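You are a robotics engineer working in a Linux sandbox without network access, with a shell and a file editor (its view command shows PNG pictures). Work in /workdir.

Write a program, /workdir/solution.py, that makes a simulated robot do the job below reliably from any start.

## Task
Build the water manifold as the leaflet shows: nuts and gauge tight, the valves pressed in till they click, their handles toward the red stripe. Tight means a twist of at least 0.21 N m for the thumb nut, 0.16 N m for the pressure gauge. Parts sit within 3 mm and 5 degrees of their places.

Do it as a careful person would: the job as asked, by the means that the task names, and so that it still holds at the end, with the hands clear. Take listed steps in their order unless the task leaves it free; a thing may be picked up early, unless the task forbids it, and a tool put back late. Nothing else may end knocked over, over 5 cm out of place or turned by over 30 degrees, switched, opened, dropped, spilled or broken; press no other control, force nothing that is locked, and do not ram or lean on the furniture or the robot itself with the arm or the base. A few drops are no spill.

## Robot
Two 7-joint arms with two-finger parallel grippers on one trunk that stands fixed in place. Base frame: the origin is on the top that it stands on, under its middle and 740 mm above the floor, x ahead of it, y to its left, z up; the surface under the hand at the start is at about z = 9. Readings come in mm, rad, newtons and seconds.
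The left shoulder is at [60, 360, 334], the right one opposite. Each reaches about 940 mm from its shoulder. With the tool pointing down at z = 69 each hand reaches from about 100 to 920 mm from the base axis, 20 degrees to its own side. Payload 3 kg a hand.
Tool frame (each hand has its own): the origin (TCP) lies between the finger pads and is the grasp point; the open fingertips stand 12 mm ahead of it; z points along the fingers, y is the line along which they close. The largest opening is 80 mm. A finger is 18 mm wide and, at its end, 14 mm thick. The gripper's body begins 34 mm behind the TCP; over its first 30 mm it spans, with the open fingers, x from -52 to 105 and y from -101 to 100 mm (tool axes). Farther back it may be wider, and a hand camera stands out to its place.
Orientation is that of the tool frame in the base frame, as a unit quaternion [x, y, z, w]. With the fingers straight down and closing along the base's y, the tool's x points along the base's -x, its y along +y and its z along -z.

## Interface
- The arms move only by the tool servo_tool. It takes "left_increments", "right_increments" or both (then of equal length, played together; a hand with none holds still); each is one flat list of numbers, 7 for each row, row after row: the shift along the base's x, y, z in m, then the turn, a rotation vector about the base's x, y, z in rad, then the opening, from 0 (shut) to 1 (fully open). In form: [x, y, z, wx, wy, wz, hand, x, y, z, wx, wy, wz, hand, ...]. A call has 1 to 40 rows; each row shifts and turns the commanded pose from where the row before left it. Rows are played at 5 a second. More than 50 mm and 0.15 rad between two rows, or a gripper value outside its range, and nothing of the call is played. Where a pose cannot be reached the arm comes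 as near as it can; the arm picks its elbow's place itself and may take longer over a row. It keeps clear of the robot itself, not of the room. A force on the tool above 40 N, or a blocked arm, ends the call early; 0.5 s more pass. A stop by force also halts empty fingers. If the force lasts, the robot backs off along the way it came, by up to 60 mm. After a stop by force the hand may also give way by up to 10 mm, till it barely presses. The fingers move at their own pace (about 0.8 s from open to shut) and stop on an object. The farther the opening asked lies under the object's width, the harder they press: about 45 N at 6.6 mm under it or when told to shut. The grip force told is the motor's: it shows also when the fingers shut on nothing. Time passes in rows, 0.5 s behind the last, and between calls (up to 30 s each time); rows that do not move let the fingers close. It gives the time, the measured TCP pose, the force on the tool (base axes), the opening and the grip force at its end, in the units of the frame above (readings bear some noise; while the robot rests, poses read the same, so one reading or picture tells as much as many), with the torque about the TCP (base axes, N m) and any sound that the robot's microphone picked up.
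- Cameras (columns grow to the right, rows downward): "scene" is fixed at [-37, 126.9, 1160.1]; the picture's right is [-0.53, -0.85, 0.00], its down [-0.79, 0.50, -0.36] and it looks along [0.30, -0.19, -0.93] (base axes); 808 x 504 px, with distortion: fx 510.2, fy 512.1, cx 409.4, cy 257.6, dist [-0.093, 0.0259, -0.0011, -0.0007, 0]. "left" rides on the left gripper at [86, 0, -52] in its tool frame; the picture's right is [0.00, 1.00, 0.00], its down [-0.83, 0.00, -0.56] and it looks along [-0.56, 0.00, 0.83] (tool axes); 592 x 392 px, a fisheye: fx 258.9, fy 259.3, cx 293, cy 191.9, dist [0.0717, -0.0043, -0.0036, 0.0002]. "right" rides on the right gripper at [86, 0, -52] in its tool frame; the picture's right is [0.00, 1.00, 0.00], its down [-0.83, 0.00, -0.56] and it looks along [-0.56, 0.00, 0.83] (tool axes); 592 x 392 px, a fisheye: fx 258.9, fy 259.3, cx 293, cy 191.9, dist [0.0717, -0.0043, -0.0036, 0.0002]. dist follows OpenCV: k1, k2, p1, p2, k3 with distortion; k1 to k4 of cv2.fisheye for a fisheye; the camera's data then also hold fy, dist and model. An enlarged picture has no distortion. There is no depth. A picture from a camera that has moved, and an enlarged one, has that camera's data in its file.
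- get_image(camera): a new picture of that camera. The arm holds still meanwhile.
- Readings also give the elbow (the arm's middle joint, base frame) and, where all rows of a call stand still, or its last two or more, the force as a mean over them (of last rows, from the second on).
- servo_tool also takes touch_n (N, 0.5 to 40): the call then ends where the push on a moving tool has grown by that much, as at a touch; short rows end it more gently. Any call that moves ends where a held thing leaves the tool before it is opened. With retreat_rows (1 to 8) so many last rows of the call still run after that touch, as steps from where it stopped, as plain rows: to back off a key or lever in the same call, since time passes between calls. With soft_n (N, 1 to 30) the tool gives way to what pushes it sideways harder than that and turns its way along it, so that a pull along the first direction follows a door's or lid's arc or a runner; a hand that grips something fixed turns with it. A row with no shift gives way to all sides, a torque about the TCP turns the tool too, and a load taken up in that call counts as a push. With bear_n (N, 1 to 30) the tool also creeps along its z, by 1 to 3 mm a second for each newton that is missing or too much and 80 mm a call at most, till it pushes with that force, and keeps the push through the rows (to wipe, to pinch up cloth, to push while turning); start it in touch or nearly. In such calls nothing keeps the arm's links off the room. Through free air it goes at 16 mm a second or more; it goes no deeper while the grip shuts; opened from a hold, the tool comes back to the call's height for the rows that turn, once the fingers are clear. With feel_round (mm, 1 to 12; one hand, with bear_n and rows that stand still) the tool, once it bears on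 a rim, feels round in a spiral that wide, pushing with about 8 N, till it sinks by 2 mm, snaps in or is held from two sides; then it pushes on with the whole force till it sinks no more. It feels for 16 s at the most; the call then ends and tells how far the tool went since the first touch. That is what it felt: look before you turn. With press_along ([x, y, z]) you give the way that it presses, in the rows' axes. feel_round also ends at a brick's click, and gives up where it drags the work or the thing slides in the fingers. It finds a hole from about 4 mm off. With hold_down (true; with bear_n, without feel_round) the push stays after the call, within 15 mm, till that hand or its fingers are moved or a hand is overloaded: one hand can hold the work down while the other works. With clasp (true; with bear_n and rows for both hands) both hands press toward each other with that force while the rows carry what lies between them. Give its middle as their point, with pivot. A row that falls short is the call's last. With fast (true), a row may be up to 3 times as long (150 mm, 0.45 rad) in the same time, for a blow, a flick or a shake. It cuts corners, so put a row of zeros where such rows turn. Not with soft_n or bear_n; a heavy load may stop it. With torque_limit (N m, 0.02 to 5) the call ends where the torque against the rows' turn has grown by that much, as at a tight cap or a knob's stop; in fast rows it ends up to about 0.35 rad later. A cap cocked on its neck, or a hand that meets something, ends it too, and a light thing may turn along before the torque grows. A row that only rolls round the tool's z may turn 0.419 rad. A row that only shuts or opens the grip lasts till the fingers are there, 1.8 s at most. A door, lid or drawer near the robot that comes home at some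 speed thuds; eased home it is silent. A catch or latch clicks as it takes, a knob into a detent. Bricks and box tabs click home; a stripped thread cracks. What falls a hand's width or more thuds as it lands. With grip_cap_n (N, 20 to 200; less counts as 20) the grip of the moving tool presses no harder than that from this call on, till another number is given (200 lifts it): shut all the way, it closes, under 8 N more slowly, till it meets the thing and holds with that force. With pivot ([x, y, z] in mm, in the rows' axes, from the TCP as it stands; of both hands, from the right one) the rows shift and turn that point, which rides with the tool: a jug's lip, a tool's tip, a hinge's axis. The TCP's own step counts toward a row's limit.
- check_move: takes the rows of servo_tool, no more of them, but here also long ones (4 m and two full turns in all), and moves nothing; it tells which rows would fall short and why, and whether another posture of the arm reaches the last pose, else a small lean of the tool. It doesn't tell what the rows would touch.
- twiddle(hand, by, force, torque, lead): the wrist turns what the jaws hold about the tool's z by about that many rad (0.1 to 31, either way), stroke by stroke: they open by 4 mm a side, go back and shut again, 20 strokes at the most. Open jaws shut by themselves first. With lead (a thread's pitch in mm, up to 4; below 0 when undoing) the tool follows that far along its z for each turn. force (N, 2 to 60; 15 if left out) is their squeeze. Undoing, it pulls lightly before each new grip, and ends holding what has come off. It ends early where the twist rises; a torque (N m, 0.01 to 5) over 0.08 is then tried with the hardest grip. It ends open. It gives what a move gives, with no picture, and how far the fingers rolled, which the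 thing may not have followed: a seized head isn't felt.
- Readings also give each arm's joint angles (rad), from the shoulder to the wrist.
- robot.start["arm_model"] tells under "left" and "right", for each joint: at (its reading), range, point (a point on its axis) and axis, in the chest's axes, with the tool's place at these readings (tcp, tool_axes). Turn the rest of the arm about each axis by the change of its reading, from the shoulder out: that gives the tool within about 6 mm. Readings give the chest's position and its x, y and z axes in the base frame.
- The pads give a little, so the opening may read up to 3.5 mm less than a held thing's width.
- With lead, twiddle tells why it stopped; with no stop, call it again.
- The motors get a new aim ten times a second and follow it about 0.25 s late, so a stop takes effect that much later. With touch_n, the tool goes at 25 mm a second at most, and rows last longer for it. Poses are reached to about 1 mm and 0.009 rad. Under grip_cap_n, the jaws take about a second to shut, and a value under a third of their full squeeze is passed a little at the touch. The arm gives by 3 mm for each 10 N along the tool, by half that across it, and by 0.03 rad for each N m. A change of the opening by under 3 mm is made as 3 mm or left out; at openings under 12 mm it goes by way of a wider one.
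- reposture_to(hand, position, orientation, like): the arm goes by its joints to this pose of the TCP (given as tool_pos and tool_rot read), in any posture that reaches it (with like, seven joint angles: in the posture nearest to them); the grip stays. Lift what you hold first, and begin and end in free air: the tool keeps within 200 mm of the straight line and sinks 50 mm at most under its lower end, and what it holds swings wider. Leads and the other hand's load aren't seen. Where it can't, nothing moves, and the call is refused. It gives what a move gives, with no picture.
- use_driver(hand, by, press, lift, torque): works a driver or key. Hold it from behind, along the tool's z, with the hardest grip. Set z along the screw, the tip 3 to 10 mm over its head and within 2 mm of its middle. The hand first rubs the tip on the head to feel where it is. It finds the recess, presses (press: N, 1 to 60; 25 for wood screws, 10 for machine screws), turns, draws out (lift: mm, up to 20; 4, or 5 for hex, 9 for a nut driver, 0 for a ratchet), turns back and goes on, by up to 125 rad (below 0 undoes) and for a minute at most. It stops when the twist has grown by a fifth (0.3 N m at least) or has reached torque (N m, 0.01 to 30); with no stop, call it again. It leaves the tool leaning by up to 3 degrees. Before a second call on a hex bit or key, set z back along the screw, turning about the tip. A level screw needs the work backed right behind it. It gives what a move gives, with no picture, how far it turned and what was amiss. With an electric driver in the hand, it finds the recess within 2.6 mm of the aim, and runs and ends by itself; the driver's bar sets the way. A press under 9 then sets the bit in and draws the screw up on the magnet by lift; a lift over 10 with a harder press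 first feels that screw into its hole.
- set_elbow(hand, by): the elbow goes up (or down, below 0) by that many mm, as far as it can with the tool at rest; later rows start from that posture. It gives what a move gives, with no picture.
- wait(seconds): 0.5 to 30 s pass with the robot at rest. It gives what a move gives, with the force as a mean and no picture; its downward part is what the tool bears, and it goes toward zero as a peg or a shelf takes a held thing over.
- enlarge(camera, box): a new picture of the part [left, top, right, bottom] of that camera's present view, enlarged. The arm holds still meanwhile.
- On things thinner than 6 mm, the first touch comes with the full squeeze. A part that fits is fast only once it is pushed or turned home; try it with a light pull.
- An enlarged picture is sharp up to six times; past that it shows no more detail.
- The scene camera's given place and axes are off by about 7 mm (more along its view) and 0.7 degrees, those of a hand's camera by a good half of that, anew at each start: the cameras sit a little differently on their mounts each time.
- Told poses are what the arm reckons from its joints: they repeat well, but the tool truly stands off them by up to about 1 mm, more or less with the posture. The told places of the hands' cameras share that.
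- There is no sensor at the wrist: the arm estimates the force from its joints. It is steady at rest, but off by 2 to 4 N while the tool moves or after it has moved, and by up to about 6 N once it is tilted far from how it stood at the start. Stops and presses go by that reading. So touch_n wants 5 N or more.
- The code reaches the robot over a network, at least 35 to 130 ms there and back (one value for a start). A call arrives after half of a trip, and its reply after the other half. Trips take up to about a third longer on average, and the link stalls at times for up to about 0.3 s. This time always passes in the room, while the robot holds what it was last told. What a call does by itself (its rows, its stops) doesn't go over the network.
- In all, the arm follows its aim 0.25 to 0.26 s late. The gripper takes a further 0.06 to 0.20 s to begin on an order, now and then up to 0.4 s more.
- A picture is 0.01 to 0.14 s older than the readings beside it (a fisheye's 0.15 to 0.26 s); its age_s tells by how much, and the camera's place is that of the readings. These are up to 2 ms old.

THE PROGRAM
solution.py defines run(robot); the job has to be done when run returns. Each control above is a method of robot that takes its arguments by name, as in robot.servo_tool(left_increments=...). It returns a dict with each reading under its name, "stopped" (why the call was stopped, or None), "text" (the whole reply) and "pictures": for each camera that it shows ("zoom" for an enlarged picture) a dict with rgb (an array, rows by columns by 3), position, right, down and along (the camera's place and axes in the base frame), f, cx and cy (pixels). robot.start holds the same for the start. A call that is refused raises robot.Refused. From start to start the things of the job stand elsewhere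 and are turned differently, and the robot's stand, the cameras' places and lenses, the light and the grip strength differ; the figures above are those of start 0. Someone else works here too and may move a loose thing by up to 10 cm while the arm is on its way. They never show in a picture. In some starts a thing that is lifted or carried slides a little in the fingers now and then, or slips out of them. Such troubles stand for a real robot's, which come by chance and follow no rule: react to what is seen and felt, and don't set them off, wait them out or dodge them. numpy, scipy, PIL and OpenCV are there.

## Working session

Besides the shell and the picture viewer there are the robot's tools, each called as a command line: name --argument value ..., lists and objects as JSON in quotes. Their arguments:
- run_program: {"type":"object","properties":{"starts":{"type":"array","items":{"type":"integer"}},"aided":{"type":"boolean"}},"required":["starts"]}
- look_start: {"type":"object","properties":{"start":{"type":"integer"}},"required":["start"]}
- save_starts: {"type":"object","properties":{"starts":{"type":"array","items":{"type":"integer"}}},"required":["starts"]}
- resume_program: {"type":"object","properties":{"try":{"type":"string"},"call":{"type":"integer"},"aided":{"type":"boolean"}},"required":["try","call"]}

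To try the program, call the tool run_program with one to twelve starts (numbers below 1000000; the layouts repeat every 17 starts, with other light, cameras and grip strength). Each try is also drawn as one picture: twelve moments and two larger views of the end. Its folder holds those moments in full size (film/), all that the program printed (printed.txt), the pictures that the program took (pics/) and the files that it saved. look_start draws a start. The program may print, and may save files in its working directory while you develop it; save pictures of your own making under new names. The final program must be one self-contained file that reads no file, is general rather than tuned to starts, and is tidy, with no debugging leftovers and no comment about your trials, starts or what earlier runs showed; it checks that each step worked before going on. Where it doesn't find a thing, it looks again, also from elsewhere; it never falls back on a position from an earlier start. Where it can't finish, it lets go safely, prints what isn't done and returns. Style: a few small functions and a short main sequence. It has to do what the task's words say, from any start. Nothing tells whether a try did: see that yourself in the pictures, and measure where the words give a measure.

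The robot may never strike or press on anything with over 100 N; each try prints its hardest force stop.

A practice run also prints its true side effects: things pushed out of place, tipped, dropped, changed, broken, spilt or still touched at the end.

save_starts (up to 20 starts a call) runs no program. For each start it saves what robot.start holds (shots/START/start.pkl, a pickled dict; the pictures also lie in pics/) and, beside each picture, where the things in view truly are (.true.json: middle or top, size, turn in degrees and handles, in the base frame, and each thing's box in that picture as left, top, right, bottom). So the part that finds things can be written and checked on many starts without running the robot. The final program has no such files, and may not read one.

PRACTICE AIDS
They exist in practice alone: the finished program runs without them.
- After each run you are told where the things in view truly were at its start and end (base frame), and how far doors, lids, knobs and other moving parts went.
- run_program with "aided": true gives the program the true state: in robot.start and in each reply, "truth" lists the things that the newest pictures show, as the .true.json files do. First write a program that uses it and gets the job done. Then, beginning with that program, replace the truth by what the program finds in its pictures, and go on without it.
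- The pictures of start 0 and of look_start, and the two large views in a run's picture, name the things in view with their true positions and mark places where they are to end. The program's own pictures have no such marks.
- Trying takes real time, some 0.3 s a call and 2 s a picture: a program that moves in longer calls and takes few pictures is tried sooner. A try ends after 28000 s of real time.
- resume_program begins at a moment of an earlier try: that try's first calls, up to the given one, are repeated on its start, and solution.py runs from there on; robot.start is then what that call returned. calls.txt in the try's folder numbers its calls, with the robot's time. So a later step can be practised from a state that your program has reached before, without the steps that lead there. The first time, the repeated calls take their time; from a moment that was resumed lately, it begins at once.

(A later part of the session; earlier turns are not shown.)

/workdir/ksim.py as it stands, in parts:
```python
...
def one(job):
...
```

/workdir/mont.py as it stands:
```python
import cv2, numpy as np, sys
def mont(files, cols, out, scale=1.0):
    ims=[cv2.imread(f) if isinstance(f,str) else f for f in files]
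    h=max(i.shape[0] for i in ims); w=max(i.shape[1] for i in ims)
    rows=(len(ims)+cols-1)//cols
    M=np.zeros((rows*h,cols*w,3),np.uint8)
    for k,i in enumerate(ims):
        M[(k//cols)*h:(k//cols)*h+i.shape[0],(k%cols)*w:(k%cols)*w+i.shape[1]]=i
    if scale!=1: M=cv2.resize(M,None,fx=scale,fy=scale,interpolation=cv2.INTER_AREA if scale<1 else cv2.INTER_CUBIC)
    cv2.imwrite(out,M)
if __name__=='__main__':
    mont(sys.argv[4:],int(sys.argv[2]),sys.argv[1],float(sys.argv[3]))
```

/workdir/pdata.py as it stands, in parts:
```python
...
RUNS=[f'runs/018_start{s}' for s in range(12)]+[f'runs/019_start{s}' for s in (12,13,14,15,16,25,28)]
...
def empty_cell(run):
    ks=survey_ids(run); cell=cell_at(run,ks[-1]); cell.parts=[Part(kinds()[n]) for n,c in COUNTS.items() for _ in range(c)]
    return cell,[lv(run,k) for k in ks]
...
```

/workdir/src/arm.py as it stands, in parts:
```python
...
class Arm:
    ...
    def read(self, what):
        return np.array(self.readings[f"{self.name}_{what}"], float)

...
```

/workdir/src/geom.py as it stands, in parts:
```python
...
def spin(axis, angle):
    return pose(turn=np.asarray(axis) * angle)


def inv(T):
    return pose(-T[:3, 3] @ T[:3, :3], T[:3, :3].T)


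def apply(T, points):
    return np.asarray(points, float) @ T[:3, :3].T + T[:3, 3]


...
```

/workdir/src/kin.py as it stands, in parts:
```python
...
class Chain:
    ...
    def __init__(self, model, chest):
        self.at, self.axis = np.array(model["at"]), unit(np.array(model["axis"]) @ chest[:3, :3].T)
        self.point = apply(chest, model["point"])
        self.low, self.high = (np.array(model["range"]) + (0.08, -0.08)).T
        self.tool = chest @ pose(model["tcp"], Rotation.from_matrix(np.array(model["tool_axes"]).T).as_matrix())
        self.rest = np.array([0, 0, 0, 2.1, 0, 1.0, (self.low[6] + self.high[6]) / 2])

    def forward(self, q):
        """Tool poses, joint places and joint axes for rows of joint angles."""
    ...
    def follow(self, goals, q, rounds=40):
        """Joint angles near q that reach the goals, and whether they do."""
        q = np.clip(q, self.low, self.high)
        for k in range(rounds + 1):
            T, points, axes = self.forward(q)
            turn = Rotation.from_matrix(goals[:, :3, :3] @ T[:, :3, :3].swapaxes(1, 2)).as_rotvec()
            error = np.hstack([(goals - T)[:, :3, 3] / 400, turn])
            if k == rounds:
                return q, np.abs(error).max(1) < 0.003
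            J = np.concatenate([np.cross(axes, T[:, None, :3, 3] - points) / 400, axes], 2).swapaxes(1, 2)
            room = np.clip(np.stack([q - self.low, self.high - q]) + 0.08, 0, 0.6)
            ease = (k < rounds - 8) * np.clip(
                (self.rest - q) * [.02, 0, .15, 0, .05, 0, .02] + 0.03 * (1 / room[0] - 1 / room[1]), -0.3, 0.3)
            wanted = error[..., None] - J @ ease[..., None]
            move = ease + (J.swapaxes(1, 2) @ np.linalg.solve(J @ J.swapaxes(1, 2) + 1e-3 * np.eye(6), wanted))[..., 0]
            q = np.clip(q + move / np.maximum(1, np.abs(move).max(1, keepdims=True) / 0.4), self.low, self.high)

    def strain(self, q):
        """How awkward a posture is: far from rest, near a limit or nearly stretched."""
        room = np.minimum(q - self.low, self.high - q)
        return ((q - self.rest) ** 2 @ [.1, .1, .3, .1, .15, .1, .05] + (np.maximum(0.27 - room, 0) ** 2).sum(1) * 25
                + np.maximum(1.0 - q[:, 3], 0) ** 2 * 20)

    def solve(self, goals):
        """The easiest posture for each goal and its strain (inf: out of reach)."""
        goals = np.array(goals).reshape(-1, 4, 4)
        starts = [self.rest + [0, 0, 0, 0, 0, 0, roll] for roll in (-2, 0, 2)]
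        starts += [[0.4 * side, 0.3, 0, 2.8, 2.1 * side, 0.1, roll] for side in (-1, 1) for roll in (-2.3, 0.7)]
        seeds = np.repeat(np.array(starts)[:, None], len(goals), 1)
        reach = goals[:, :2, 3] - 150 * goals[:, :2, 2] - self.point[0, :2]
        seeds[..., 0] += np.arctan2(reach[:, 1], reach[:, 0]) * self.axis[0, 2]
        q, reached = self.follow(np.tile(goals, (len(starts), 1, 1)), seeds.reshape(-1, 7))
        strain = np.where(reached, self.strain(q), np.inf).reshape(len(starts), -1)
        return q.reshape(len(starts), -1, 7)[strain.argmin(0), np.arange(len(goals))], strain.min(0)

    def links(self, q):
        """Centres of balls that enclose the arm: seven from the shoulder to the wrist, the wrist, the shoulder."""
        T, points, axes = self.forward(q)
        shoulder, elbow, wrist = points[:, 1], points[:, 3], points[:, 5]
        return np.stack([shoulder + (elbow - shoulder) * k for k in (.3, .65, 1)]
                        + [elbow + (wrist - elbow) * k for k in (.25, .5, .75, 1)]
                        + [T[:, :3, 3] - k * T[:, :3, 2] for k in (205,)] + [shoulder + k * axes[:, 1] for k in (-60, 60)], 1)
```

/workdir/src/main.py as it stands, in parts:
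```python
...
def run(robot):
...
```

```bash
cd /workdir && cat src/find.py devlog.py ksim.py kfail.py lg.sh
```

```text
# ---------------------------------------------------------------- finding things


def mask_known(views, things):
    """Let the pictures speak only of what the things do not explain."""
    for view in views:
        view.maps = colour_maps(view) * ~covered(view, things + view.robot)


def rest_poses(kind, places):
    """The ways a part can lie with its main piece over each of the places."""
    poses = []
    for up in kind.ups:
        tilt = pose(turn=Rotation.align_vectors([Z], [up])[0].as_matrix())
        middle, lowest = apply(tilt, kind.heart), apply(tilt, kind.corners)[:, 2].min()
        poses += [spin(Z, k * np.pi / 12) @ shift(-middle[0], -middle[1], -lowest) @ tilt for k in range(24)]
    return (np.array([pose(place) for place in places])[:, None] @ poses).reshape(-1, 4, 4)


def best_poses(looks, views, poses, slack):
    """The three best matches that differ, from the given beginnings."""
    return looks.distinct(views, looks.climb(views, looks.distinct(views, poses, 14), slack), 3)


def grid(middle, reach, step):
    xs, ys = (np.arange(-r, r + 1, step) for r in reach)
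    return np.stack(np.broadcast_arrays(xs[:, None], ys, 0), -1) + np.multiply(middle, (1, 1, 0))


def find_fixture(looks, views, middle, reach):
    """The pose of something large that stands about square to the robot."""
    poses = np.array([pose(place, Z * angle) for place in grid(middle, reach, 20).reshape(-1, 3)
                      for angle in np.radians(np.arange(-30, 31, 10))])
    T = best_poses(looks, views, poses, LEVEL)[0]
    return T if looks.share(views, T) > 0.2 else None


def likely_places(colour, views, middle, reach):
    """Places about which the pictures show most of a colour."""
    points = grid(middle, reach, 4)
    votes = np.zeros(points.shape[:2])
    for height in (14, 32, 60):
        total, weight = np.zeros((2, *points.shape[:2]))
        for view in views:
            pixels = view.project(points + Z * height)
            value = view.sample(view.maps[..., COLOURS.index(colour)].copy(), pixels) * view.inside(pixels)
            nearness = (300 / np.linalg.norm(points - view.T[:3, 3], axis=2)) ** 4
            total, weight = total + value * nearness, weight + (value != 0) * nearness
        shown = ndimage.gaussian_filter(np.maximum(total / (weight + 0.03), 0), 3.3)
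        votes = np.maximum(votes, shown - 0.7 * ndimage.gaussian_filter(shown, 10) - height / 1000)
    peaks = (votes == ndimage.maximum_filter(votes, 7)) & (votes > 0.08)
    return points[peaks][np.argsort(-votes[peaks])]


def search(kind, views, others, places, *known):
    """The pose of the part of a kind that matches best about one of the places, or None."""
    def judged(T, slack):
        near = sorted(views, key=lambda view: -kind.match([view], T[None])[0][0])[:3]
        T, quality = kind.fit(near, T, others, slack, (5, 3, 2))
        unlikely = 0.2 * (slack is FREE) + max(0, abs(gaps(kind.shape, T, others)[0]) - 3) / 25
        return kind.share(views, T) + quality - unlikely, T

    floors = [(solids[:1], T) for solids, T in others if solids is TABLE or solids is BLOCK or solids is PLATE]
    places = places * [1, 1, 0] + 300 * Z
    places[:, 2] -= first_hit(floors, places, np.tile(-Z, (len(places), 1)))[0]
    poses = best_poses(kind, views, np.array([*rest_poses(kind, places), *known]), LEVEL)
    found = [judged(T, LEVEL) for T in poses]
    if max(score for score, _ in found) < 1.3:
        turns = [pose(turn=R) @ pose(-kind.heart) for R in Rotation.random(500, random_state=2).as_matrix()]
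        middles = np.array([pose(apply(poses[0], kind.heart) * [1, 1, 0] + Z * height) for height in (20, 35, 50, 75)])
        found += [judged(T, FREE) for T in best_poses(kind, views, (middles[:, None] @ turns).reshape(-1, 4, 4), FREE)]
    score, T = max(found, key=lambda pair: pair[0])
    note("search", kind.name, apply(T, kind.centre), T[2, :3], "score %.2f" % score, err(None, kind, T))
    return T if score > 0.68 else None


def find_plate(cell):
    looks = Looks(PLATE, 14)
    for arm, place in zip([*cell.arms, cell.arms[0]], [(340, 40, 0), (340, -200, 0), (340, 300, 0)]):
        view = cell.look(go_look(cell, [arm], place, 420, (0.1,)))
        mask_known([view], cell.fixtures)
        if (T := find_fixture(looks, [view], (330, 30, 0), (140, 440))) is not None:
            cell.plate = Part(Looks(PLATE, 6), looks.fit([view], T, [], LEVEL, (10, 6, 4))[0])
            cell.fixtures += [(PLATE, cell.plate.T), (WALLS, cell.plate.T)]
            cell.unseen.pop()
            return
    raise Trouble("the mounting plate is not to be seen")


def calibrate(cell, arm):
    """Learn from pictures of the plate how the hand's camera sits on its mount, and where the plate is."""
    plate, views = cell.plate, []
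    for y, distance, lean in ((0, 330, 0.0), (-70, 240, 0.45), (70, 250, 0.5), (-30, 260, 0.25)):
        def unlike_before(tools, ways):
            return 8 * (1 - ways[:, 2]) + sum(2 * np.maximum(0, tools[:, :3, 0] @ view.tool[:3, 0])
                                              + 2 * ways @ unit(view.T[:3, 3] - plate.T[:3, 3]) for view in views)

        with contextlib.suppress(Trouble):
            go_look(cell, [arm], apply(plate.T, (0, y, 30)), distance, (lean, lean + 0.3, lean + 0.55), unlike_before)
            views.append(cell.look(arm, apply(plate.T, list(itertools.product((-92, 92), (-150, 150), (18, 60))))))
    if len(views) < 2:
        raise Trouble(f"the {arm.name} camera cannot be brought to the plate")

    def state(x):
        return pose(x[:3] / 3, x[3:6] / 1500), plate.kind.moved(plate.T, LEVEL @ x[6:])

    def misfits(x):
        mount, T = state(x)
        return np.concatenate([misfit(view, found, T, view.told @ mount) for view, found in zip(views, edges)])

    x = np.zeros(12)
    for reach in (12, 7, 4, 2, 1.2):
        edges = [find_edges(view, PLATE, state(x)[1], view.robot, reach, 3) for view in views]
        x = robust_fit(misfits, x, np.concatenate([found[3] for found in edges]), reach)
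        for view in views:
            view.T = view.told @ state(x)[0]
    note("calib", arm.name, len(views), x[:3] / 3, np.degrees(x[3:6] / 1500), state(x)[1][:3, 3], np.median(np.abs(misfits(x))))
    arm.mount, plate.T[:] = state(x)


def overview(cell, offset=(0, 0)):
    """Pictures of the whole bench."""
    views = []
    for x, y in ((-110, -450), (170, -450), (170, -150), (-110, -150), (-110, 150), (170, 150), (170, 450), (-110, 450)):
        with contextlib.suppress(Trouble):
            place = apply(cell.plate.T, (x + offset[0], y + offset[1], 0))
            views.append(cell.look(go_look(cell, cell.arms, place, 380, (0.0, 0.3, 0.55), lambda _, ways: 18 * (1 - ways[:, 2]))))
    return views


def find_parts(cell, views, middle, reach):
    """Seek the parts whose place is not known."""
    mask_known(views, cell.things())
    for part in cell.parts:
        if part.T is None and len(places := likely_places(part.kind.colour, views, middle, reach)[:24]):
            part.T = search(part.kind, views, cell.things(), places)
            for view in views if part.T is not None else []:
                view.maps *= ~covered(view, [(part.kind.shape, part.T)])


def survey(cell):
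    """Find the plate, what stands about it, and the parts."""
    find_plate(cell)
    for arm in cell.arms:
        calibrate(cell, arm)
    views = overview(cell)
    mask_known(views, cell.things())
    for shape, step, place, reach in ((BLOCK, 14, (60, -340, 0), (80, 80)), (LEAFLET, 24, (260, 0, 0), (100, 160))):
        looks = Looks(shape, step)
        if (T := find_fixture(looks, views, apply(cell.plate.T, place), reach)) is None:
            raise Trouble("the parts' block or the leaflet is not to be seen")
        cell.fixtures.append((shape, looks.fit(views, T, cell.things(), LEVEL, (10, 5, 3))[0]))
        note("fixture", (inv(cell.plate.T) @ cell.fixtures[-1][1])[:3, 3], np.degrees(rotvec(cell.fixtures[-1][1])))
    cell.unseen.clear()
    cell.parts = [Part(kinds()[name]) for name, count in COUNTS.items() for _ in range(count)]
    find_parts(cell, views, apply(cell.plate.T, (40, 0, 0)), (340, 720))


COUNTS = {"red bar": 1, "blue bar": 1, "red valve": 3, "blue valve": 3, "strap": 2, "gauge": 1, "nut": 2}


# ==== dev
import pickle,time,os
np.set_printoptions(precision=2,suppress=True,linewidth=200)
_LOG=open('log.txt','w'); _N=[0]; _T0=time.time(); _VIEWS=[]; _TR=[]
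def note(*a):
    print('  #',*a,file=_LOG,flush=True)
_call=Arm.call
def _logged(self,control,**k):
    try: r=_call(self,control,**k)
    except Trouble as e:
        print('REFUSED',self.name,e,file=_LOG,flush=True); raise
    _N[0]+=1
    if control not in('wait',):
        extra={a:b for a,b in k.items() if 'increments' not in a and a not in('position','orientation','like','hand','camera')}
        inc=k.get(self.name+'_increments')
        known=('time_s','left_','right_','chest','left ','right ','stops so far','truth')
        txt=' | '.join(l[:230] for l in r['text'].split('\n') if l and not l.startswith(known)) if control not in('get_image','enlarge') else len(_VIEWS)
        print(_N[0],'%.0fs/%.0f'%(self.readings['time_s'],time.time()-_T0),self.name[0].upper(),control[:6],extra or '',('d=%s'%(np.array(inc[:3])*len(inc)/7*1000)) if inc else '',self.T[:3,3],'F',self.read('contact_force'),'gap',self.gap,txt,file=_LOG,flush=True)
    return r
Arm.call=_logged
_look=Cell.look
def _look2(self,arm,points=None):
    v=_look(self,arm,points); pic=list(arm.readings['pictures'].values())[0]
    _VIEWS.append(1)
    tr=arm.readings.get('truth'); _TR[:]=[tr]+_TR[:8]
    pickle.dump(dict(truth=tr,pic=pic,h=arm.name,mount=arm.mount,tool=v.tool,gap=arm.gap,q=[a.q for a in self.arms],gaps=[a.gap for a in self.arms],hold=arm.hold if arm.load else None,load=arm.load and arm.load.kind.name,
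       plate=self.plate and self.plate.T,parts=[(p.kind.name,p.T,p.placed) for p in self.parts]),open('v%03d.pkl'%(len(_VIEWS)-1),'wb'))
    return v
Cell.look=_look2
def save(cell,name):
    ix=lambda p:None if p is None else cell.parts.index(p)
    S=dict(n=_N[0],plate=cell.plate.T,fix=[T for _,T in cell.fixtures[4:]],parts=[(p.kind.name,p.T,p.placed) for p in cell.parts],arms=[(a.mount,a.opening,ix(a.load),a.hold,a.camera) for a in cell.arms],start={k:v for k,v in cell.start.items()} if name=='s0' else None)
    pickle.dump(S,open(name+'.pkl','wb')); print('SAVED',name,'call',_N[0],file=_LOG,flush=True)
def restore(robot,path):
    S=pickle.load(open(path,'rb')); S['start']=pickle.load(open(os.path.dirname(path)+'/s0.pkl','rb'))['start']; now=robot.start; _N[0]=S['n']
    class R:
        start=S['start']
        def __getattr__(s,k): return getattr(robot,k)
    cell=Cell(R()); cell.start=S['start']; cell.arms[0].readings.update(now)
    cell.plate=Part(Looks(PLATE,6),S['plate']); cell.unseen.clear()
    cell.fixtures+=[(PLATE,cell.plate.T),(WALLS,cell.plate.T),(BLOCK,S['fix'][0]),(LEAFLET,S['fix'][1])]
    for n,T,pl in S['parts']:
        cell.parts.append(Part(kinds()[n],T)); cell.parts[-1].placed=pl
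    for a,(m,o,l,h,c) in zip(cell.arms,S['arms']): a.mount,a.opening,a.load,a.hold=m,o,None if l is None else cell.parts[l],h
    return cell
def truth(cell,word):
    for t in cell.arms[0].readings.get('truth') or []:
        if word in str(t.get('name')): note('TRUTH',{k:v for k,v in t.items() if k not in ('box','boxes')})

_NAMES={'red bar':'hot water manifold','blue bar':'cold water manifold','red valve':'hot outlet valve','blue valve':'cold outlet valve','nut':'thumb nut','gauge':'pressure gauge','strap':'clamp strap'}
def err(cell,kind,T):
    c=apply(T,kind.centre); best=None
    for tr in _TR:
        ts=[t for t in tr or [] if t['name']==_NAMES[kind.name]]
        if ts:
            t=min(ts,key=lambda t:np.linalg.norm(c-t['centre']))
            if best is None or np.linalg.norm(c-t['centre'])<np.linalg.norm(c-best['centre'])-30: best=t
    if best is None: return ''
    return 'ERR %s tilt %.0f/%s'%(np.round(c-best['centre'],1),np.degrees(np.arccos(np.clip(T[2,2],-1,1))),best.get('tilt'))
def final(cell):
        r=cell.arms[0].call('get_image',camera='scene'); tr=r.get('truth') or []
        for t in tr: note('END',t['name'],apply(inv(cell.plate.T),t['centre']).round(1),t['yaw'],t.get('tilt'))
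"""offline kinematic run of the planner with perfect perception"""
from pdata import *
import dev,time,collections
RES={r:p for r,H,p in pickle.load(open('/workdir/p1.pkl','rb'))}
LOG=[]
dev.note=lambda *a:LOG.append(' '.join(str(x) for x in a))
def fake_call(self,control,**k):
    cell=self.cell; cell.n[control]+=1
    if control=='reposture_to':
        q=np.array(k['like']); o=cell.other(self)
        d=np.linalg.norm(self.chain.links(np.linspace(self.q,q,15))[1:,6,None]-o.chain.links(o.q[None])[0],axis=2).min()
        if d<196: cell.n['refused']+=1; raise Trouble('refused')
        setq(self,q)
    if control=='servo_tool':
        rows=np.reshape(k[self.name+'_increments'],(-1,7)); T=self.T; q=self.q[None]
        for r in rows:
            T=T.copy(); T[:3,3]+=r[:3]*1000; T[:3,:3]=cv2.Rodrigues(r[3:6])[0]@T[:3,:3]
        lo,hi=self.chain.low,self.chain.high; self.chain.low,self.chain.high=lo-.07,hi+.07
        q,ok=self.chain.follow(T[None],q,8); self.chain.low,self.chain.high=lo,hi
        if not ok[0]: cell.n['short']+=1; LOG.append('SHORT')
        g=rows[-1,6]*80
        if g==0: g=self.width if self.load else getattr(self,'expect',0)
        setq(self,q[0],g)
    return dict(stopped='twist' if control=='twiddle' else None,text='snap')
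Arm.call=fake_call
class V:
    def __init__(s,arm): s.T=arm.T@arm.camera
Cell.look=lambda self,arm,points=None:V(arm)
Looks.fit=lambda self,views,T,*a,**k:(T,1.0)
Looks.match=lambda self,views,T:(np.ones(1),np.ones(1))
dev.mask_known=lambda *a:None
dev.find_parts=lambda *a:None
dev.search=lambda kind,views,others,places,*known:known[0]
_grasp=dev.grasp
def g2(arm,part,k): arm.expect=part.kind.widths[k]; _grasp(arm,part,k)
dev.grasp=g2
def fast(arm,seated): arm.slide(seated); return True
for st in STEPS:
    if st.fasten: st.fasten=fast
def sits2(cell,arm,part,goal):
    look_about(cell,apply(goal,part.kind.centre),180+part.kind.radius/2,cell.look(arm)); part.T=goal; return True
dev.sits=sits2
def setup(run,seed):
    cell,_=empty_cell(run); cell.n=collections.Counter(); rng=np.random.default_rng(seed); cell.rng=np.random.default_rng(seed)
    for a in cell.arms: a.cell=cell
    for p,(n,T) in zip(cell.parts,RES[run]): p.T=T
    for p in cell.parts if seed else []:
        for _ in range(20):
            if p.kind.name=='nut' or abs(p.T[2,2])<.98 and abs(p.T[2,2])>.1: break
            c=p.middle*[1,1,0]; T=pose(c+[*rng.uniform(-70,70,2),0])@spin(Z,rng.uniform(-.5,.5))@pose(-c)@p.T
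            if gaps(p.kind.shape,T,cell.things(p)[1:])[0]>12 and apply(T,p.kind.centre)[0]>100 and abs(apply(T,p.kind.centre)[1]-cell.plate.T[1,3])<720: p.T=T; break
    return cell
def one(job):
    run,seed=job; t0=time.time(); LOG.clear(); cell=setup(run,seed); out=[]
    for i,st in enumerate(STEPS):
        n=len(LOG); errs=[]
        for attempt in range(4):
            try: install(cell,st); break
            except Trouble as e:
                errs.append(str(e)); LOG.append('TROUBLE '+str(e))
                with contextlib.suppress(Trouble): recover(cell,keep=attempt%2==0)
        else:
            out.append(f'FAIL {i} {st.name} {errs}')
            pickle.dump(dict(run=run,parts=[(p.kind.name,p.T,p.placed) for p in cell.parts],q=[a.q for a in cell.arms],step=i),open(f'/tmp/fail_{run.split("start")[1]}_{seed}_{i}.pkl','wb'))
            for a in cell.arms: a.load=None
            p=[p for p in cell.parts if p.kind.name==st.name and not p.placed][0]; p.T=goals_of(cell,st)[0]; p.placed=True
            continue
        h=sum(l.startswith('taker') for l in LOG[n:])
        if errs or h>('valve' in st.name): out.append(f'{i}:{st.name} h{h} {errs or ""}')
    print(run[14:],seed,'%.0fs'%(time.time()-t0),'swings',cell.n['reposture_to'],'ref',cell.n['refused'],'short',cell.n['short'],out,flush=True)
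    open(f'/tmp/ksim_{run.split("start")[1]}_{seed}.txt','w').write('\n'.join(LOG))
if __name__=='__main__':
    import multiprocessing as mp
    seed=int(sys.argv[1]); runs=[r for r in RUNS[:17] if len(sys.argv)<3 or r.split('start')[1] in sys.argv[2:]]
    with mp.Pool(2) as P: P.map(one,[(r,seed) for r in runs],1)
from ksim import *
import collections
def load_fail(f):
    S=pickle.load(open(f,'rb')); cell=setup(S['run'],0)
    for p,(n,T,pl) in zip(cell.parts,S['parts']): p.T,p.placed,p.tries=T,pl,1
    for a,q in zip(cell.arms,S['q']): setq(a,q,40)
    return cell,STEPS[S['step']]
if __name__=='__main__':
  for f in sys.argv[1:]:
    cell,st=load_fail(f'/tmp/fail_{f}.pkl'); kind=kinds()[st.name]; goals=goals_of(cell,st)
    print('==',f,st.name,'goal',goals[0][:3,3],'plate',cell.plate.T[:3,3])
    pr=prospects(cell,kind,goals)
    for a in cell.arms: print(' direct',a.name,np.sort(placings(cell,a,kind,goals,kind.grasps,kind.widths)[0])[:3])
    for part in cell.parts:
        if part.kind is kind and not part.placed:
            nar=kind.room_for(TIGHT,part.T,cell.things(part)); ks=np.flatnonzero(nar>1); print(' part',part.middle,'up',part.T[2,:3],'free grasps',len(ks),'best room',nar.max())
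            for a in cell.arms:
                tools=part.T@kind.grasps[ks]; q,c=reach_costs(cell,a,tools,tools@shift(z=-BACK),part)
                print('  ',a.name,'ik',np.isfinite(a.chain.solve(tools)[1]).sum() if len(ks) else 0,'ok',np.isfinite(c).sum(),np.sort(c)[:3],'later',np.sort(pr[a][ks][np.isfinite(c)])[:2])
            for a,k,o,q in pickings(cell,part,goals)[:3]:
                setq(a,a.q,o); print('  opt',a.name,q,'room',cell.room(a,q[None]),cell.room(a,q[None],with_other=True),'other',cell.other(a).q)
#!/bin/bash
# lg.sh start [all]
d=$(ls -d /workdir/runs/${R:-*}_start$1 | tail -1); echo $d
if [ "$2" = all ]; then cat $d/log.txt; else grep -v " repost  .*gap [0-9.]* $\| get_im \| enlarg \|servo_ .*gap [0-9.]* $" $d/log.txt; fi | sed 's/the force on the tool changed by.*/TOUCH/; s/  */ /g' | cut -c1-${W:-220}
```

```bash
cd /workdir && cat dev.py pdata.py p1.py; ls runs | tail -30
```

```text
import pickle,sys,glob,json,os
for f in ['geom','shapes','view','see','kin','arm','move','find','plan','work','main']:
    if os.path.exists(f'/workdir/src/{f}.py'): exec(compile(open(f'/workdir/src/{f}.py').read(),f,'exec'))
from mont import mont
np.set_printoptions(precision=2,suppress=True,linewidth=160)
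def ortho(view,T,xs,ys,res,grid=10):
    """rectified on plane z=0 of T; picture: x up, y left"""
    gx=np.arange(xs[1],xs[0],-res); gy=np.arange(ys[1],ys[0],-res)
    P=np.stack(np.broadcast_arrays(gx[:,None],gy[None,:],0.),-1)
    im=view.sample(view.rgb,view.project(apply(T,P)))[...,::-1].copy()
    if grid:
        o=im.copy()
        for x in np.arange(np.ceil(xs[0]/grid)*grid,xs[1],grid):
            r=int(round((xs[1]-x)/res)); cv2.line(o,(0,r),(im.shape[1],r),(0,255,0),1); cv2.putText(im,'%d'%x,(0,r),0,.35,(0,0,0))
        for y in np.arange(np.ceil(ys[0]/grid)*grid,ys[1],grid):
            c=int(round((ys[1]-y)/res)); cv2.line(o,(c,0),(c,im.shape[0]),(0,255,0),1); cv2.putText(im,'%d'%y,(c-8,10),0,.3,(0,0,0))
        im=cv2.addWeighted(im,.8,o,.2,0)
    return im
def draw(view,things,others=(),step=1.5,scale=1,im=None):
    if im is None: im=cv2.resize(view.rgb[...,::-1].copy(),None,fx=scale,fy=scale,interpolation=cv2.INTER_CUBIC)
    for k,(shape,T) in enumerate(things):
        p,o,c=visible_outline(view,shape,T,[t for j,t in enumerate(things) if j!=k]+list(others),step)
        if len(p):
            for u in (view.project(apply(T,p))+.5)*scale-.5: cv2.circle(im,(int(u[0]*16),int(u[1]*16)),12,(0,255,0),-1,cv2.LINE_AA,4)
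    return im
def loadpic(f):
    p=json.load(open(f[:-4]+'.json')); p['rgb']=cv2.imread(f)[...,::-1].copy(); return p
def note(*a): print("  #",*a)
def err(*a): return ""
def lastrun(s): return sorted(glob.glob(f'/workdir/runs/*_start{s}'))[-1]
_CELLS={}
class FakeRobot:
    class Refused(Exception):pass
    def __init__(s,st): s.start=st
def lv(run,k):
    """view k of a run, with .robot, .d (logged state), .things"""
    d=pickle.load(open(f'{run}/v{k:03d}.pkl','rb')); s=int(run.split('start')[-1])%17
    if s not in _CELLS: _CELLS[s]=Cell(FakeRobot(pickle.load(open(f'/workdir/shots/{s}/start.pkl','rb'))))
    cell=_CELLS[s]; v=View(d['pic'],d['mount']); v.tool=d['tool']; v.d=d
    v.robot=[(hand_shape(round(d['gap']))[:3],d['tool'])]
    for a,q,g in zip(cell.arms,d['q'],d['gaps']):
        v.robot+=[(BALL,pose(p)) for p in a.chain.links(q[None])[0][:(7 if a.name==d['h'] else 9)]]
        if a.name!=d['h']: v.robot.append((hand_shape(round(g)),a.chain.forward(q[None])[0][0]))
    v.fixed=[(TABLE,np.eye(4)),(POLE,np.eye(4))]+[a.foot for a in cell.arms]+([(PLATE,d['plate']),(WALLS,d['plate'])] if d['plate'] is not None else [])
    v.parts=[(kinds()[n].shape,T) for n,T,p in d['parts'] if T is not None]
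    return v
def wire(v,things,im=None,col=(0,255,0),step=2):
    im=v.rgb[...,::-1].copy() if im is None else np.ascontiguousarray(im)
    for solids,T in things:
        for s in solids:
            p,_=s.outline(apply(inv(T),v.T[:3,3]),step)
            for u in v.project(apply(T,p)):
                if abs(u).max()<2000: cv2.circle(im,(int(u[0]+.5),int(u[1]+.5)),0,col,-1)
    return im
def edgepic(v,shape,T,others=(),reach=1.5,step=2,im=None):
    if im is None: im=v.rgb[...,::-1].copy()
    e=find_edges(v,shape,T,list(others)+v.robot,reach,step)
    for p,w,m in zip(v.project(apply(T,e[0])),e[3],misfit(v,e,T)):
        cv2.circle(im,(int(p[0]*16),int(p[1]*16)),10,(0,255,0) if w>.5 and abs(m)<reach/2 else (255,0,255),-1,cv2.LINE_AA,4)
    return im
def cell_at(run,k,sname='s0'):
    """Cell as at view k of a run"""
    S=pickle.load(open(f'{run}/s0.pkl','rb')); d=pickle.load(open(f'{run}/v{k:03d}.pkl','rb'))
    cell=Cell(FakeRobot(S['start'])); cell.plate=Part(Looks(PLATE,6),d['plate']); cell.unseen.clear()
    cell.fixtures+=[(PLATE,cell.plate.T),(WALLS,cell.plate.T),(BLOCK,S['fix'][0]),(LEAFLET,S['fix'][1])]
    for n,T,pl in d['parts']:
        cell.parts.append(Part(kinds()[n],T)); cell.parts[-1].placed=pl; cell.parts[-1].tries=1
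    for a,q,g,m in zip(cell.arms,d['q'],d['gaps'],S['arms']):
        setq(a,q,g); a.mount=m[0]
        if a.name==d['h'] and d['load']:
            c=[p for p in cell.parts if p.kind.name==d['load'] and not p.placed]
            a.load=c[0] if len(c)==1 else cell.parts[d['li']] if 'li' in d else c[0]; a.hold=d['hold']; a.width=g
    return cell
def setq(a,q,g=None):
    T=a.chain.forward(np.array(q)[None])[0][0]
    a.readings.update({a.name+'_joint angles':list(q),a.name+'_tool_pos':list(T[:3,3]),a.name+'_tool_rot':list(Rotation.from_matrix(T[:3,:3]).as_quat())})
    if g is not None: a.readings[a.name+'_finger_gap']=g
def nviews(run): return len(glob.glob(run+'/v*.pkl'))
def goals_of(cell,step):
    base=next((p for p in cell.parts if p.kind.name==step.base),cell.plate)
    return base.T@step.seat@kinds()[step.name].turns
def tname(cell,solids):
    for n in ('TABLE','POLE','PLATE','WALLS','BLOCK','LEAFLET','FOOT','BALL'):
        if solids is globals()[n]: return n
    return next((k.name for k in kinds().values() if k.shape is solids),'other')
def why(cell,shape,T,things,lim=4):
    out=[]
    for solids,U in things:
        for i,a in enumerate(shape):
            for j,b in enumerate(solids):
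                g=gaps([a],T,[([b],U)])[0]
                if g<lim: out.append(f'h{i}-{tname(cell,solids)}{j}:{g:.1f}')
    return ' '.join(out)
def views_before(run,word):
    """index of the last view before each log line containing word"""
    k=None; out=[]
    for l in open(run+'/log.txt'):
        if ' get_im ' in l or ' enlarg ' in l: k=int(l.split()[-1])
        if word in l and k not in out: out.append(k)
    return out
LOGH=[]
from dev import *
NAMES={'red bar':'hot water manifold','blue bar':'cold water manifold','red valve':'hot outlet valve','blue valve':'cold outlet valve','nut':'thumb nut','gauge':'pressure gauge','strap':'clamp strap'}
RUNS=[f'runs/018_start{s}' for s in range(12)]+[f'runs/019_start{s}' for s in (12,13,14,15,16,25,28)]
def survey_ids(run):
    ks=[];cal=0
    for l in open(run+'/log.txt'):
        if '# calib' in l: cal+=1; ks=[]
        if ' get_im ' in l and l.split()[-1].isdigit(): ks.append(int(l.split()[-1]))
        if '# fixture' in l: return ks
def truths(run):
    T=[]
    for k in survey_ids(run):
        for t in pickle.load(open(f'{run}/v{k:03d}.pkl','rb'))['truth'] or []:
            if not any(np.linalg.norm(np.subtract(t['centre'],u['centre']))<3 for u in T): T.append(t)
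    return T
def empty_cell(run):
    ks=survey_ids(run); cell=cell_at(run,ks[-1]); cell.parts=[Part(kinds()[n]) for n,c in COUNTS.items() for _ in range(c)]
    return cell,[lv(run,k) for k in ks]
def terr(kind,T,tr):
    c=apply(T,kind.centre); t=min([t for t in tr if t['name']==NAMES[kind.name]],key=lambda t:np.linalg.norm(c-t['centre']),default=None)
    if t is None: return 999,999,None
    return np.linalg.norm(c-t['centre']),np.degrees(np.arccos(np.clip(T[2,2],-1,1)))-t['tilt'],t
def crop(v,c,r=60,size=200,im=None):
    u=v.project(np.array(c,float)); s=np.linalg.norm(v.project(np.add(c,r*v.T[:3,0]))-u)
    im=v.rgb[...,::-1] if im is None else im
    M=np.array([[size/2/s,0,size/2-u[0]*size/2/s],[0,size/2/s,size/2-u[1]*size/2/s]])
    return cv2.warpAffine(np.ascontiguousarray(im),M,(size,size),flags=cv2.INTER_CUBIC)
from pdata import *
import dev,time
dev.note=lambda *a:None
def one(run):
    LOGH.clear(); t0=time.time()
    cell,views=empty_cell(run); tr=truths(run)
    find_parts(cell,views,apply(cell.plate.T,(40,0,0)),(340,720))
    out=[]
    for p in cell.parts:
        if p.T is None: out.append(p.kind.name+' NONE'); continue
        e,dt,t=terr(p.kind,p.T,tr)
        if e>3 or abs(dt)>5: out.append('%s e%.0f dt%.0f(%s)'%(p.kind.name,e,dt,t and t['tilt']))
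    H=[(k.name,*terr(k,T,tr)[:2],ev,sh,q,rests,free,T) for k,T,ev,sh,q,rests,free in LOGH]
    print(run[9:],'%.0fs'%(time.time()-t0),out,flush=True)
    return run,H,[(p.kind.name,p.T) for p in cell.parts]
if __name__=='__main__':
    import multiprocessing as mp
    runs=[r for r in RUNS if len(sys.argv)<2 or r.split('start')[1] in sys.argv[1:]]
    with mp.Pool(2) as P: res=P.map(one,runs,1)
    pickle.dump(res,open('/tmp/p1.pkl','wb'))
011_start32
012_start0
013_start0
014_start0
015_start0
016_start0
017_start0
018_start0
018_start1
018_start10
018_start11
018_start2
018_start3
018_start4
018_start5
018_start6
018_start7
018_start8
018_start9
019_start12
019_start13
019_start14
019_start15
019_start16
019_start25
019_start28
020_start0
020_start2
020_start3
020_start5
```

```bash
cd /workdir && export OMP_NUM_THREADS=1 OPENBLAS_NUM_THREADS=1 && cat > /tmp/a.py <<'E'
import sys; sys.path.insert(0,'/workdir')
from pdata import *
cell,_=empty_cell(RUNS[0])
for a in cell.arms:
    c=a.chain; print(c.low-.08,c.high+.08); print(c.point); print(c.axis); print(c.at)
    T,p,ax=c.forward(np.zeros((1,7))); print(T[0]); print(p[0]); print(ax[0])
E
python3 /tmp/a.py
```

```text
[-2.86 -1.73 -2.86  0.1  -2.86 -0.58 -3.65] [2.86 1.73 2.86 3.04 2.86 3.12 2.08]
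[[ 59.9 359.9 334. ]
 [ 59.9 359.9 334. ]
 [141.5 338.3 638.6]
 [214.5 306.8 616.8]
 [561.1 157.1 508.4]
 [561.1 157.1 508.4]
 [641.6 121.5 401.4]]
[[ 0.    0.   -1.  ]
 [ 0.26  0.97  0.  ]
 [-0.26  0.07 -0.96]
 [ 0.39  0.92 -0.04]
 [-0.81  0.36  0.47]
 [ 0.41  0.91 -0.  ]
 [-0.    0.    1.  ]]
[ 0.26  0.27  0.14  1.79 -0.04  1.08  0.42]
[[   1.     -0.     -0.    -28.2 ]
 [   0.      1.     -0.    359.8 ]
 [   0.      0.      1.   1241.11]
 [   0.      0.      0.      1.  ]]
[[  59.9   359.9   334.  ]
 [  59.9   359.9   334.  ]
 [  59.9   359.88  650.08]
 [ 142.34  359.88  650.07]
 [  59.82  359.83 1034.11]
 [  59.82  359.83 1034.11]
 [ -28.2   359.89 1141.11]]
[[ 0.  0. -1.]
 [-0.  1.  0.]
 [-0.  0. -1.]
 [-0.  1.  0.]
 [ 0.  0. -1.]
 [-0.  1.  0.]
 [ 0.  0. -1.]]
[-2.86 -1.73 -2.86  0.1  -2.86 -0.58 -3.65] [2.86 1.73 2.86 3.04 2.86 3.12 2.08]
[[  59.9 -360.1  334. ]
 [  59.9 -360.1  334. ]
 [-128.6 -367.7  587.6]
 [ -62.9 -358.7  636.7]
 [ 324.2 -321.2  582. ]
 [ 324.2 -321.2  582. ]
 [ 411.9 -313.7  475. ]]
[[ 0.    0.    1.  ]
 [-0.04  1.    0.  ]
 [-0.6  -0.02  0.8 ]
 [-0.1   0.99 -0.05]
 [ 0.94  0.08 -0.34]
 [-0.09  1.    0.  ]
 [-0.    0.   -1.  ]]
[ 0.04 -0.64  0.08  2.56  0.05  1.22  0.09]
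[[   1.     -0.      0.    -27.97]
 [   0.      1.      0.   -360.13]
 [  -0.     -0.      1.   1241.07]
 [   0.      0.      0.      1.  ]]
[[  59.9  -360.1   334.  ]
 [  59.9  -360.1   334.  ]
 [  59.92 -360.04  650.07]
 [ 142.44 -360.11  650.06]
 [  60.05 -360.06 1034.07]
 [  60.05 -360.06 1034.07]
 [ -27.97 -360.14 1141.07]]
[[ 0.  0.  1.]
 [-0.  1.  0.]
 [-0.  0.  1.]
 [-0.  1. -0.]
 [ 0. -0.  1.]
 [-0.  1. -0.]
 [ 0.  0.  1.]]
```

```bash
cd /workdir && export OMP_NUM_THREADS=1 OPENBLAS_NUM_THREADS=1 && cp -r src bak/src_b && python3 - <<'E'
import re
s=open('src/kin.py').read()
old=s[s.index("    def solve(self, goals):"):s.index("    def links(self, q):")]
new='''    def postures(self, goals):
        """For each goal the postures that reach it, at many rolls of the last joint (nan: none)."""
        (tool,), (points,), (axes,) = self.forward(np.zeros((1, 7)))
        signs, roll = axes.sum(1).round(), np.linspace(self.low[6], self.high[6], 48)
        unroll = np.array([tool[:3, :3] @ apply(spin(-axes[6], angle), np.eye(3)).T for angle in roll])
        R = goals[:, None, :3, :3] @ unroll
        wrist = goals[:, None, :3, 3] + R @ (points[5] - points[6]) + (goals[:, None, :3, :3] @ ((points[6] - tool[:3, 3]) @ tool[:3, :3]))
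        x, y, z = np.einsum("nkij,nki->jnk", R, points[1] - wrist)
        upper, lower = (points[[1, 5]] - points[3]) @ [1, 0, 1j]
        with np.errstate(invalid="ignore"):
            elbow = np.angle(lower / upper) % (2 * np.pi) - np.arccos(
                (abs(upper) ** 2 + abs(lower) ** 2 - x * x - y * y - z * z) / abs(2 * upper * lower))
            back = upper * np.exp(1j * elbow) - lower
            across = np.sqrt(back.real ** 2 - y * y) * np.array([1, -1])[:, None, None]
        twist, tip = np.angle(back.real * (across - 1j * y)), np.angle((x + 1j * z) * (across - 1j * back.imag) / 1j) + np.pi / 2
        forearm = np.nan_to_num(np.stack(np.broadcast_arrays(elbow, twist, tip), -1))
        R = R @ Rotation.from_euler("YZY", forearm.reshape(-1, 3)).inv().as_matrix().reshape(*twist.shape, 3, 3)
        q = [np.stack(np.broadcast_arrays(np.arctan2(s * R[..., 1, 2], s * R[..., 0, 2]), s * np.arccos(R[..., 2, 2].clip(-1, 1)),
                                          np.arctan2(s * R[..., 2, 1], -s * R[..., 2, 0]), elbow, twist, tip, roll * signs[6]), -1)
             for s in (1, -1)]
        return np.concatenate(np.concatenate(q), 1) * signs

    def solve(self, goals):
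        """The easiest posture for each goal and its strain (inf: out of reach)."""
        goals = np.array(goals).reshape(-1, 4, 4)
        q = self.postures(goals)
        strain = np.where(((q >= self.low) & (q <= self.high)).all(2), self.strain(q), np.inf)
        q, strain = np.nan_to_num(q[np.arange(len(q)), strain.argmin(1)]), strain.min(1)
        eased, reached = self.follow(goals, q, 16)
        better = reached & (self.strain(eased) < strain)
        return np.where(better[:, None], eased, q), np.where(better, self.strain(eased), strain)

'''
s=s.replace(old,new)
s=s.replace("(0.08, -0.08)","(0.03, -0.03)").replace("self.high - q]) + 0.08, 0, 0.6)","self.high - q]) + 0.08, 0, 0.6)")
s=s.replace("(np.maximum(0.27 - room, 0) ** 2).sum(1) * 25","(np.maximum(0.3 - room, 0) ** 2).sum(-1) * 25").replace("1.0 - q[:, 3]","1.0 - q[..., 3]")
open('src/kin.py','w').write(s)
E
cat > /tmp/a.py <<'E'
import sys,time; sys.path.insert(0,'/workdir')
from pdata import *
cell,_=empty_cell(RUNS[0]); rng=np.random.default_rng(0)
for a in cell.arms:
    c=a.chain; q=rng.uniform(c.low,c.high,(1000,7)); q[:,3]=rng.uniform(.7,3,1000); G=c.forward(q)[0]
    t=time.time(); P=c.postures(G); print(P.shape,time.time()-t)
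    ok=np.isfinite(P).all(2); T=c.forward(P[ok])[0]; Gs=np.repeat(G,ok.sum(1),0)
    print(np.percentile(np.linalg.norm((T-Gs)[:,:3,3],axis=1),[50,99,100]),np.abs((T-Gs)[:,:3,:3]).max())
    t=time.time(); s,st=c.solve(G); print(np.isfinite(st).mean(),time.time()-t, np.mean(st<=c.strain(q)+.05))
E
python3 /tmp/a.py
```

```text
(1000, 192, 7) 0.13624119758605957
[0.07 0.16 0.21] 0.0006893213050097047
1.0 0.21080708503723145 0.989
(1000, 192, 7) 0.12603378295898438
[0.09 0.2  0.26] 0.0007762371246989586
0.999 0.2029736042022705 0.986
```

```bash
cd /workdir && export OMP_NUM_THREADS=1 OPENBLAS_NUM_THREADS=1 && sed -i 's/lo-.07,hi+.07/lo-.02,hi+.02/' ksim.py && time timeout 570 python3 ksim.py 0 0 1 2 3 4 5 6 7 2>&1 | cut -c1-900
```

```text
1 0 104s swings 162 ref 0 short 0 ["1:red bar h0 ['the left arm has no free way', 'the left arm has no free way']"]
0 0 107s swings 179 ref 0 short 1 ["12:red valve h1 ['no way was found', 'no way was found']"]
2 0 90s swings 169 ref 0 short 0 ['6:gauge h2 ', '12:red valve h2 ']
3 0 106s swings 159 ref 0 short 0 ["3:strap h0 ['no way was found']", '7:blue valve h2 ']
4 0 68s swings 146 ref 0 short 0 []
5 0 90s swings 167 ref 0 short 2 ['8:blue valve h2 ', '9:blue valve h2 ']
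6 0 70s swings 151 ref 0 short 0 ["FAIL 12 red valve ['no way was found', 'no way was found', 'no way was found', 'no way was found']"]
7 0 72s swings 166 ref 0 short 0 ['3:strap h2 ', '12:red valve h2 ']
real	6m15.856s
user	11m36.399s
sys	0m0.666s
```

```bash
cd /workdir && export OMP_NUM_THREADS=1 OPENBLAS_NUM_THREADS=1 && cat > /tmp/a.py <<'E'
import sys; sys.path.insert(0,'/workdir')
from ksim import *
import cProfile,pstats
cProfile.run("one((RUNS[4],0))",'/tmp/prof'); pstats.Stats('/tmp/prof').sort_stats('cumtime').print_stats(32)
E
(python3 /tmp/a.py | cut -c1-150 | grep -v "^$" ) & python3 kfail.py 6_0_12; wait
```

```text
== 6_0_12 red valve goal [295.34  89.28  57.  ] plate [340.38 109.47   0.02]
 direct left [0.88 0.88 0.89]
 direct right [0.32 0.32 0.33]
 part [468.88 -38.41  12.18] up [-0.  1. -0.] free grasps 0 best room -3.5370989164115443
   left ik 0 ok 0 [] later []
   right ik 0 ok 0 [] later []
4 0 92s swings 146 ref 0 short 0 []
Sat Jan  2 04:31:43 2027    /tmp/prof
         47490958 function calls (47489459 primitive calls) in 92.447 seconds
   Ordered by: cumulative time
   List reduced from 488 to 32 due to restriction <32>
   ncalls  tottime  percall  cumtime  percall filename:lineno(function)
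        1    0.000    0.000   92.447   92.447 {built-in method builtins.exec}
        1    0.000    0.000   92.447   92.447 <string>:1(<module>)
        1    0.001    0.001   92.447   92.447 /workdir/ksim.py:53(one)
       13    0.000    0.000   89.253    6.866 main:85(install)
       13    0.000    0.000   74.549    5.735 work:133(fetch)
     9983   16.391    0.002   63.017    0.006 shapes:3(gaps)
       13    0.001    0.000   49.975    3.844 work:80(pick_up)
       19    0.014    0.001   39.691    2.089 plan:115(prospects)
       13    0.009    0.001   35.893    2.761 plan:124(pickings)
       70    0.101    0.001   34.767    0.497 plan:104(placings)
     1377    0.623    0.000   32.826    0.024 move:38(room)
 10051087   26.054    0.000   26.054    0.000 {method 'reduce' of 'numpy.ufunc' objects}
        6    0.001    0.000   24.137    4.023 work:108(hand_over)
      120    0.001    0.000   23.346    0.195 move:95(swing_to)
       72    0.004    0.000   23.339    0.324 move:123(travel)
      120    0.123    0.001   23.084    0.192 move:62(find_way)
  4954458   21.864    0.000   21.864    0.000 geom:75(height)
      852    0.083    0.000   17.664    0.021 move:52(leg_is_free)
    99/68    0.002    0.000   15.723    0.231 move:103(first_that_works)
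  4972099    1.574    0.000   14.975    0.000 {method 'max' of 'numpy.ndarray' objects}
      514    0.083    0.000   14.679    0.029 plan:36(room_for)
       26    0.003    0.000   14.244    0.548 work:8(look_about)
       39    0.007    0.000   14.240    0.365 move:146(go_look)
       13    0.001    0.000   10.397    0.800 main:28(put_in)
      120    0.010    0.000   10.372    0.086 plan:92(reach_costs)
      481    0.014    0.000   10.300    0.021 plan:43(beside)
       13    0.001    0.000   10.083    0.776 work:27(inspect)
      469    0.001    0.000    9.870    0.021 plan:48(beside_grasp)
   648312    0.229    0.000    9.345    0.000 {method 'min' of 'numpy.ndarray' objects}
      294    0.071    0.000    8.057    0.027 kin:74(solve)
```

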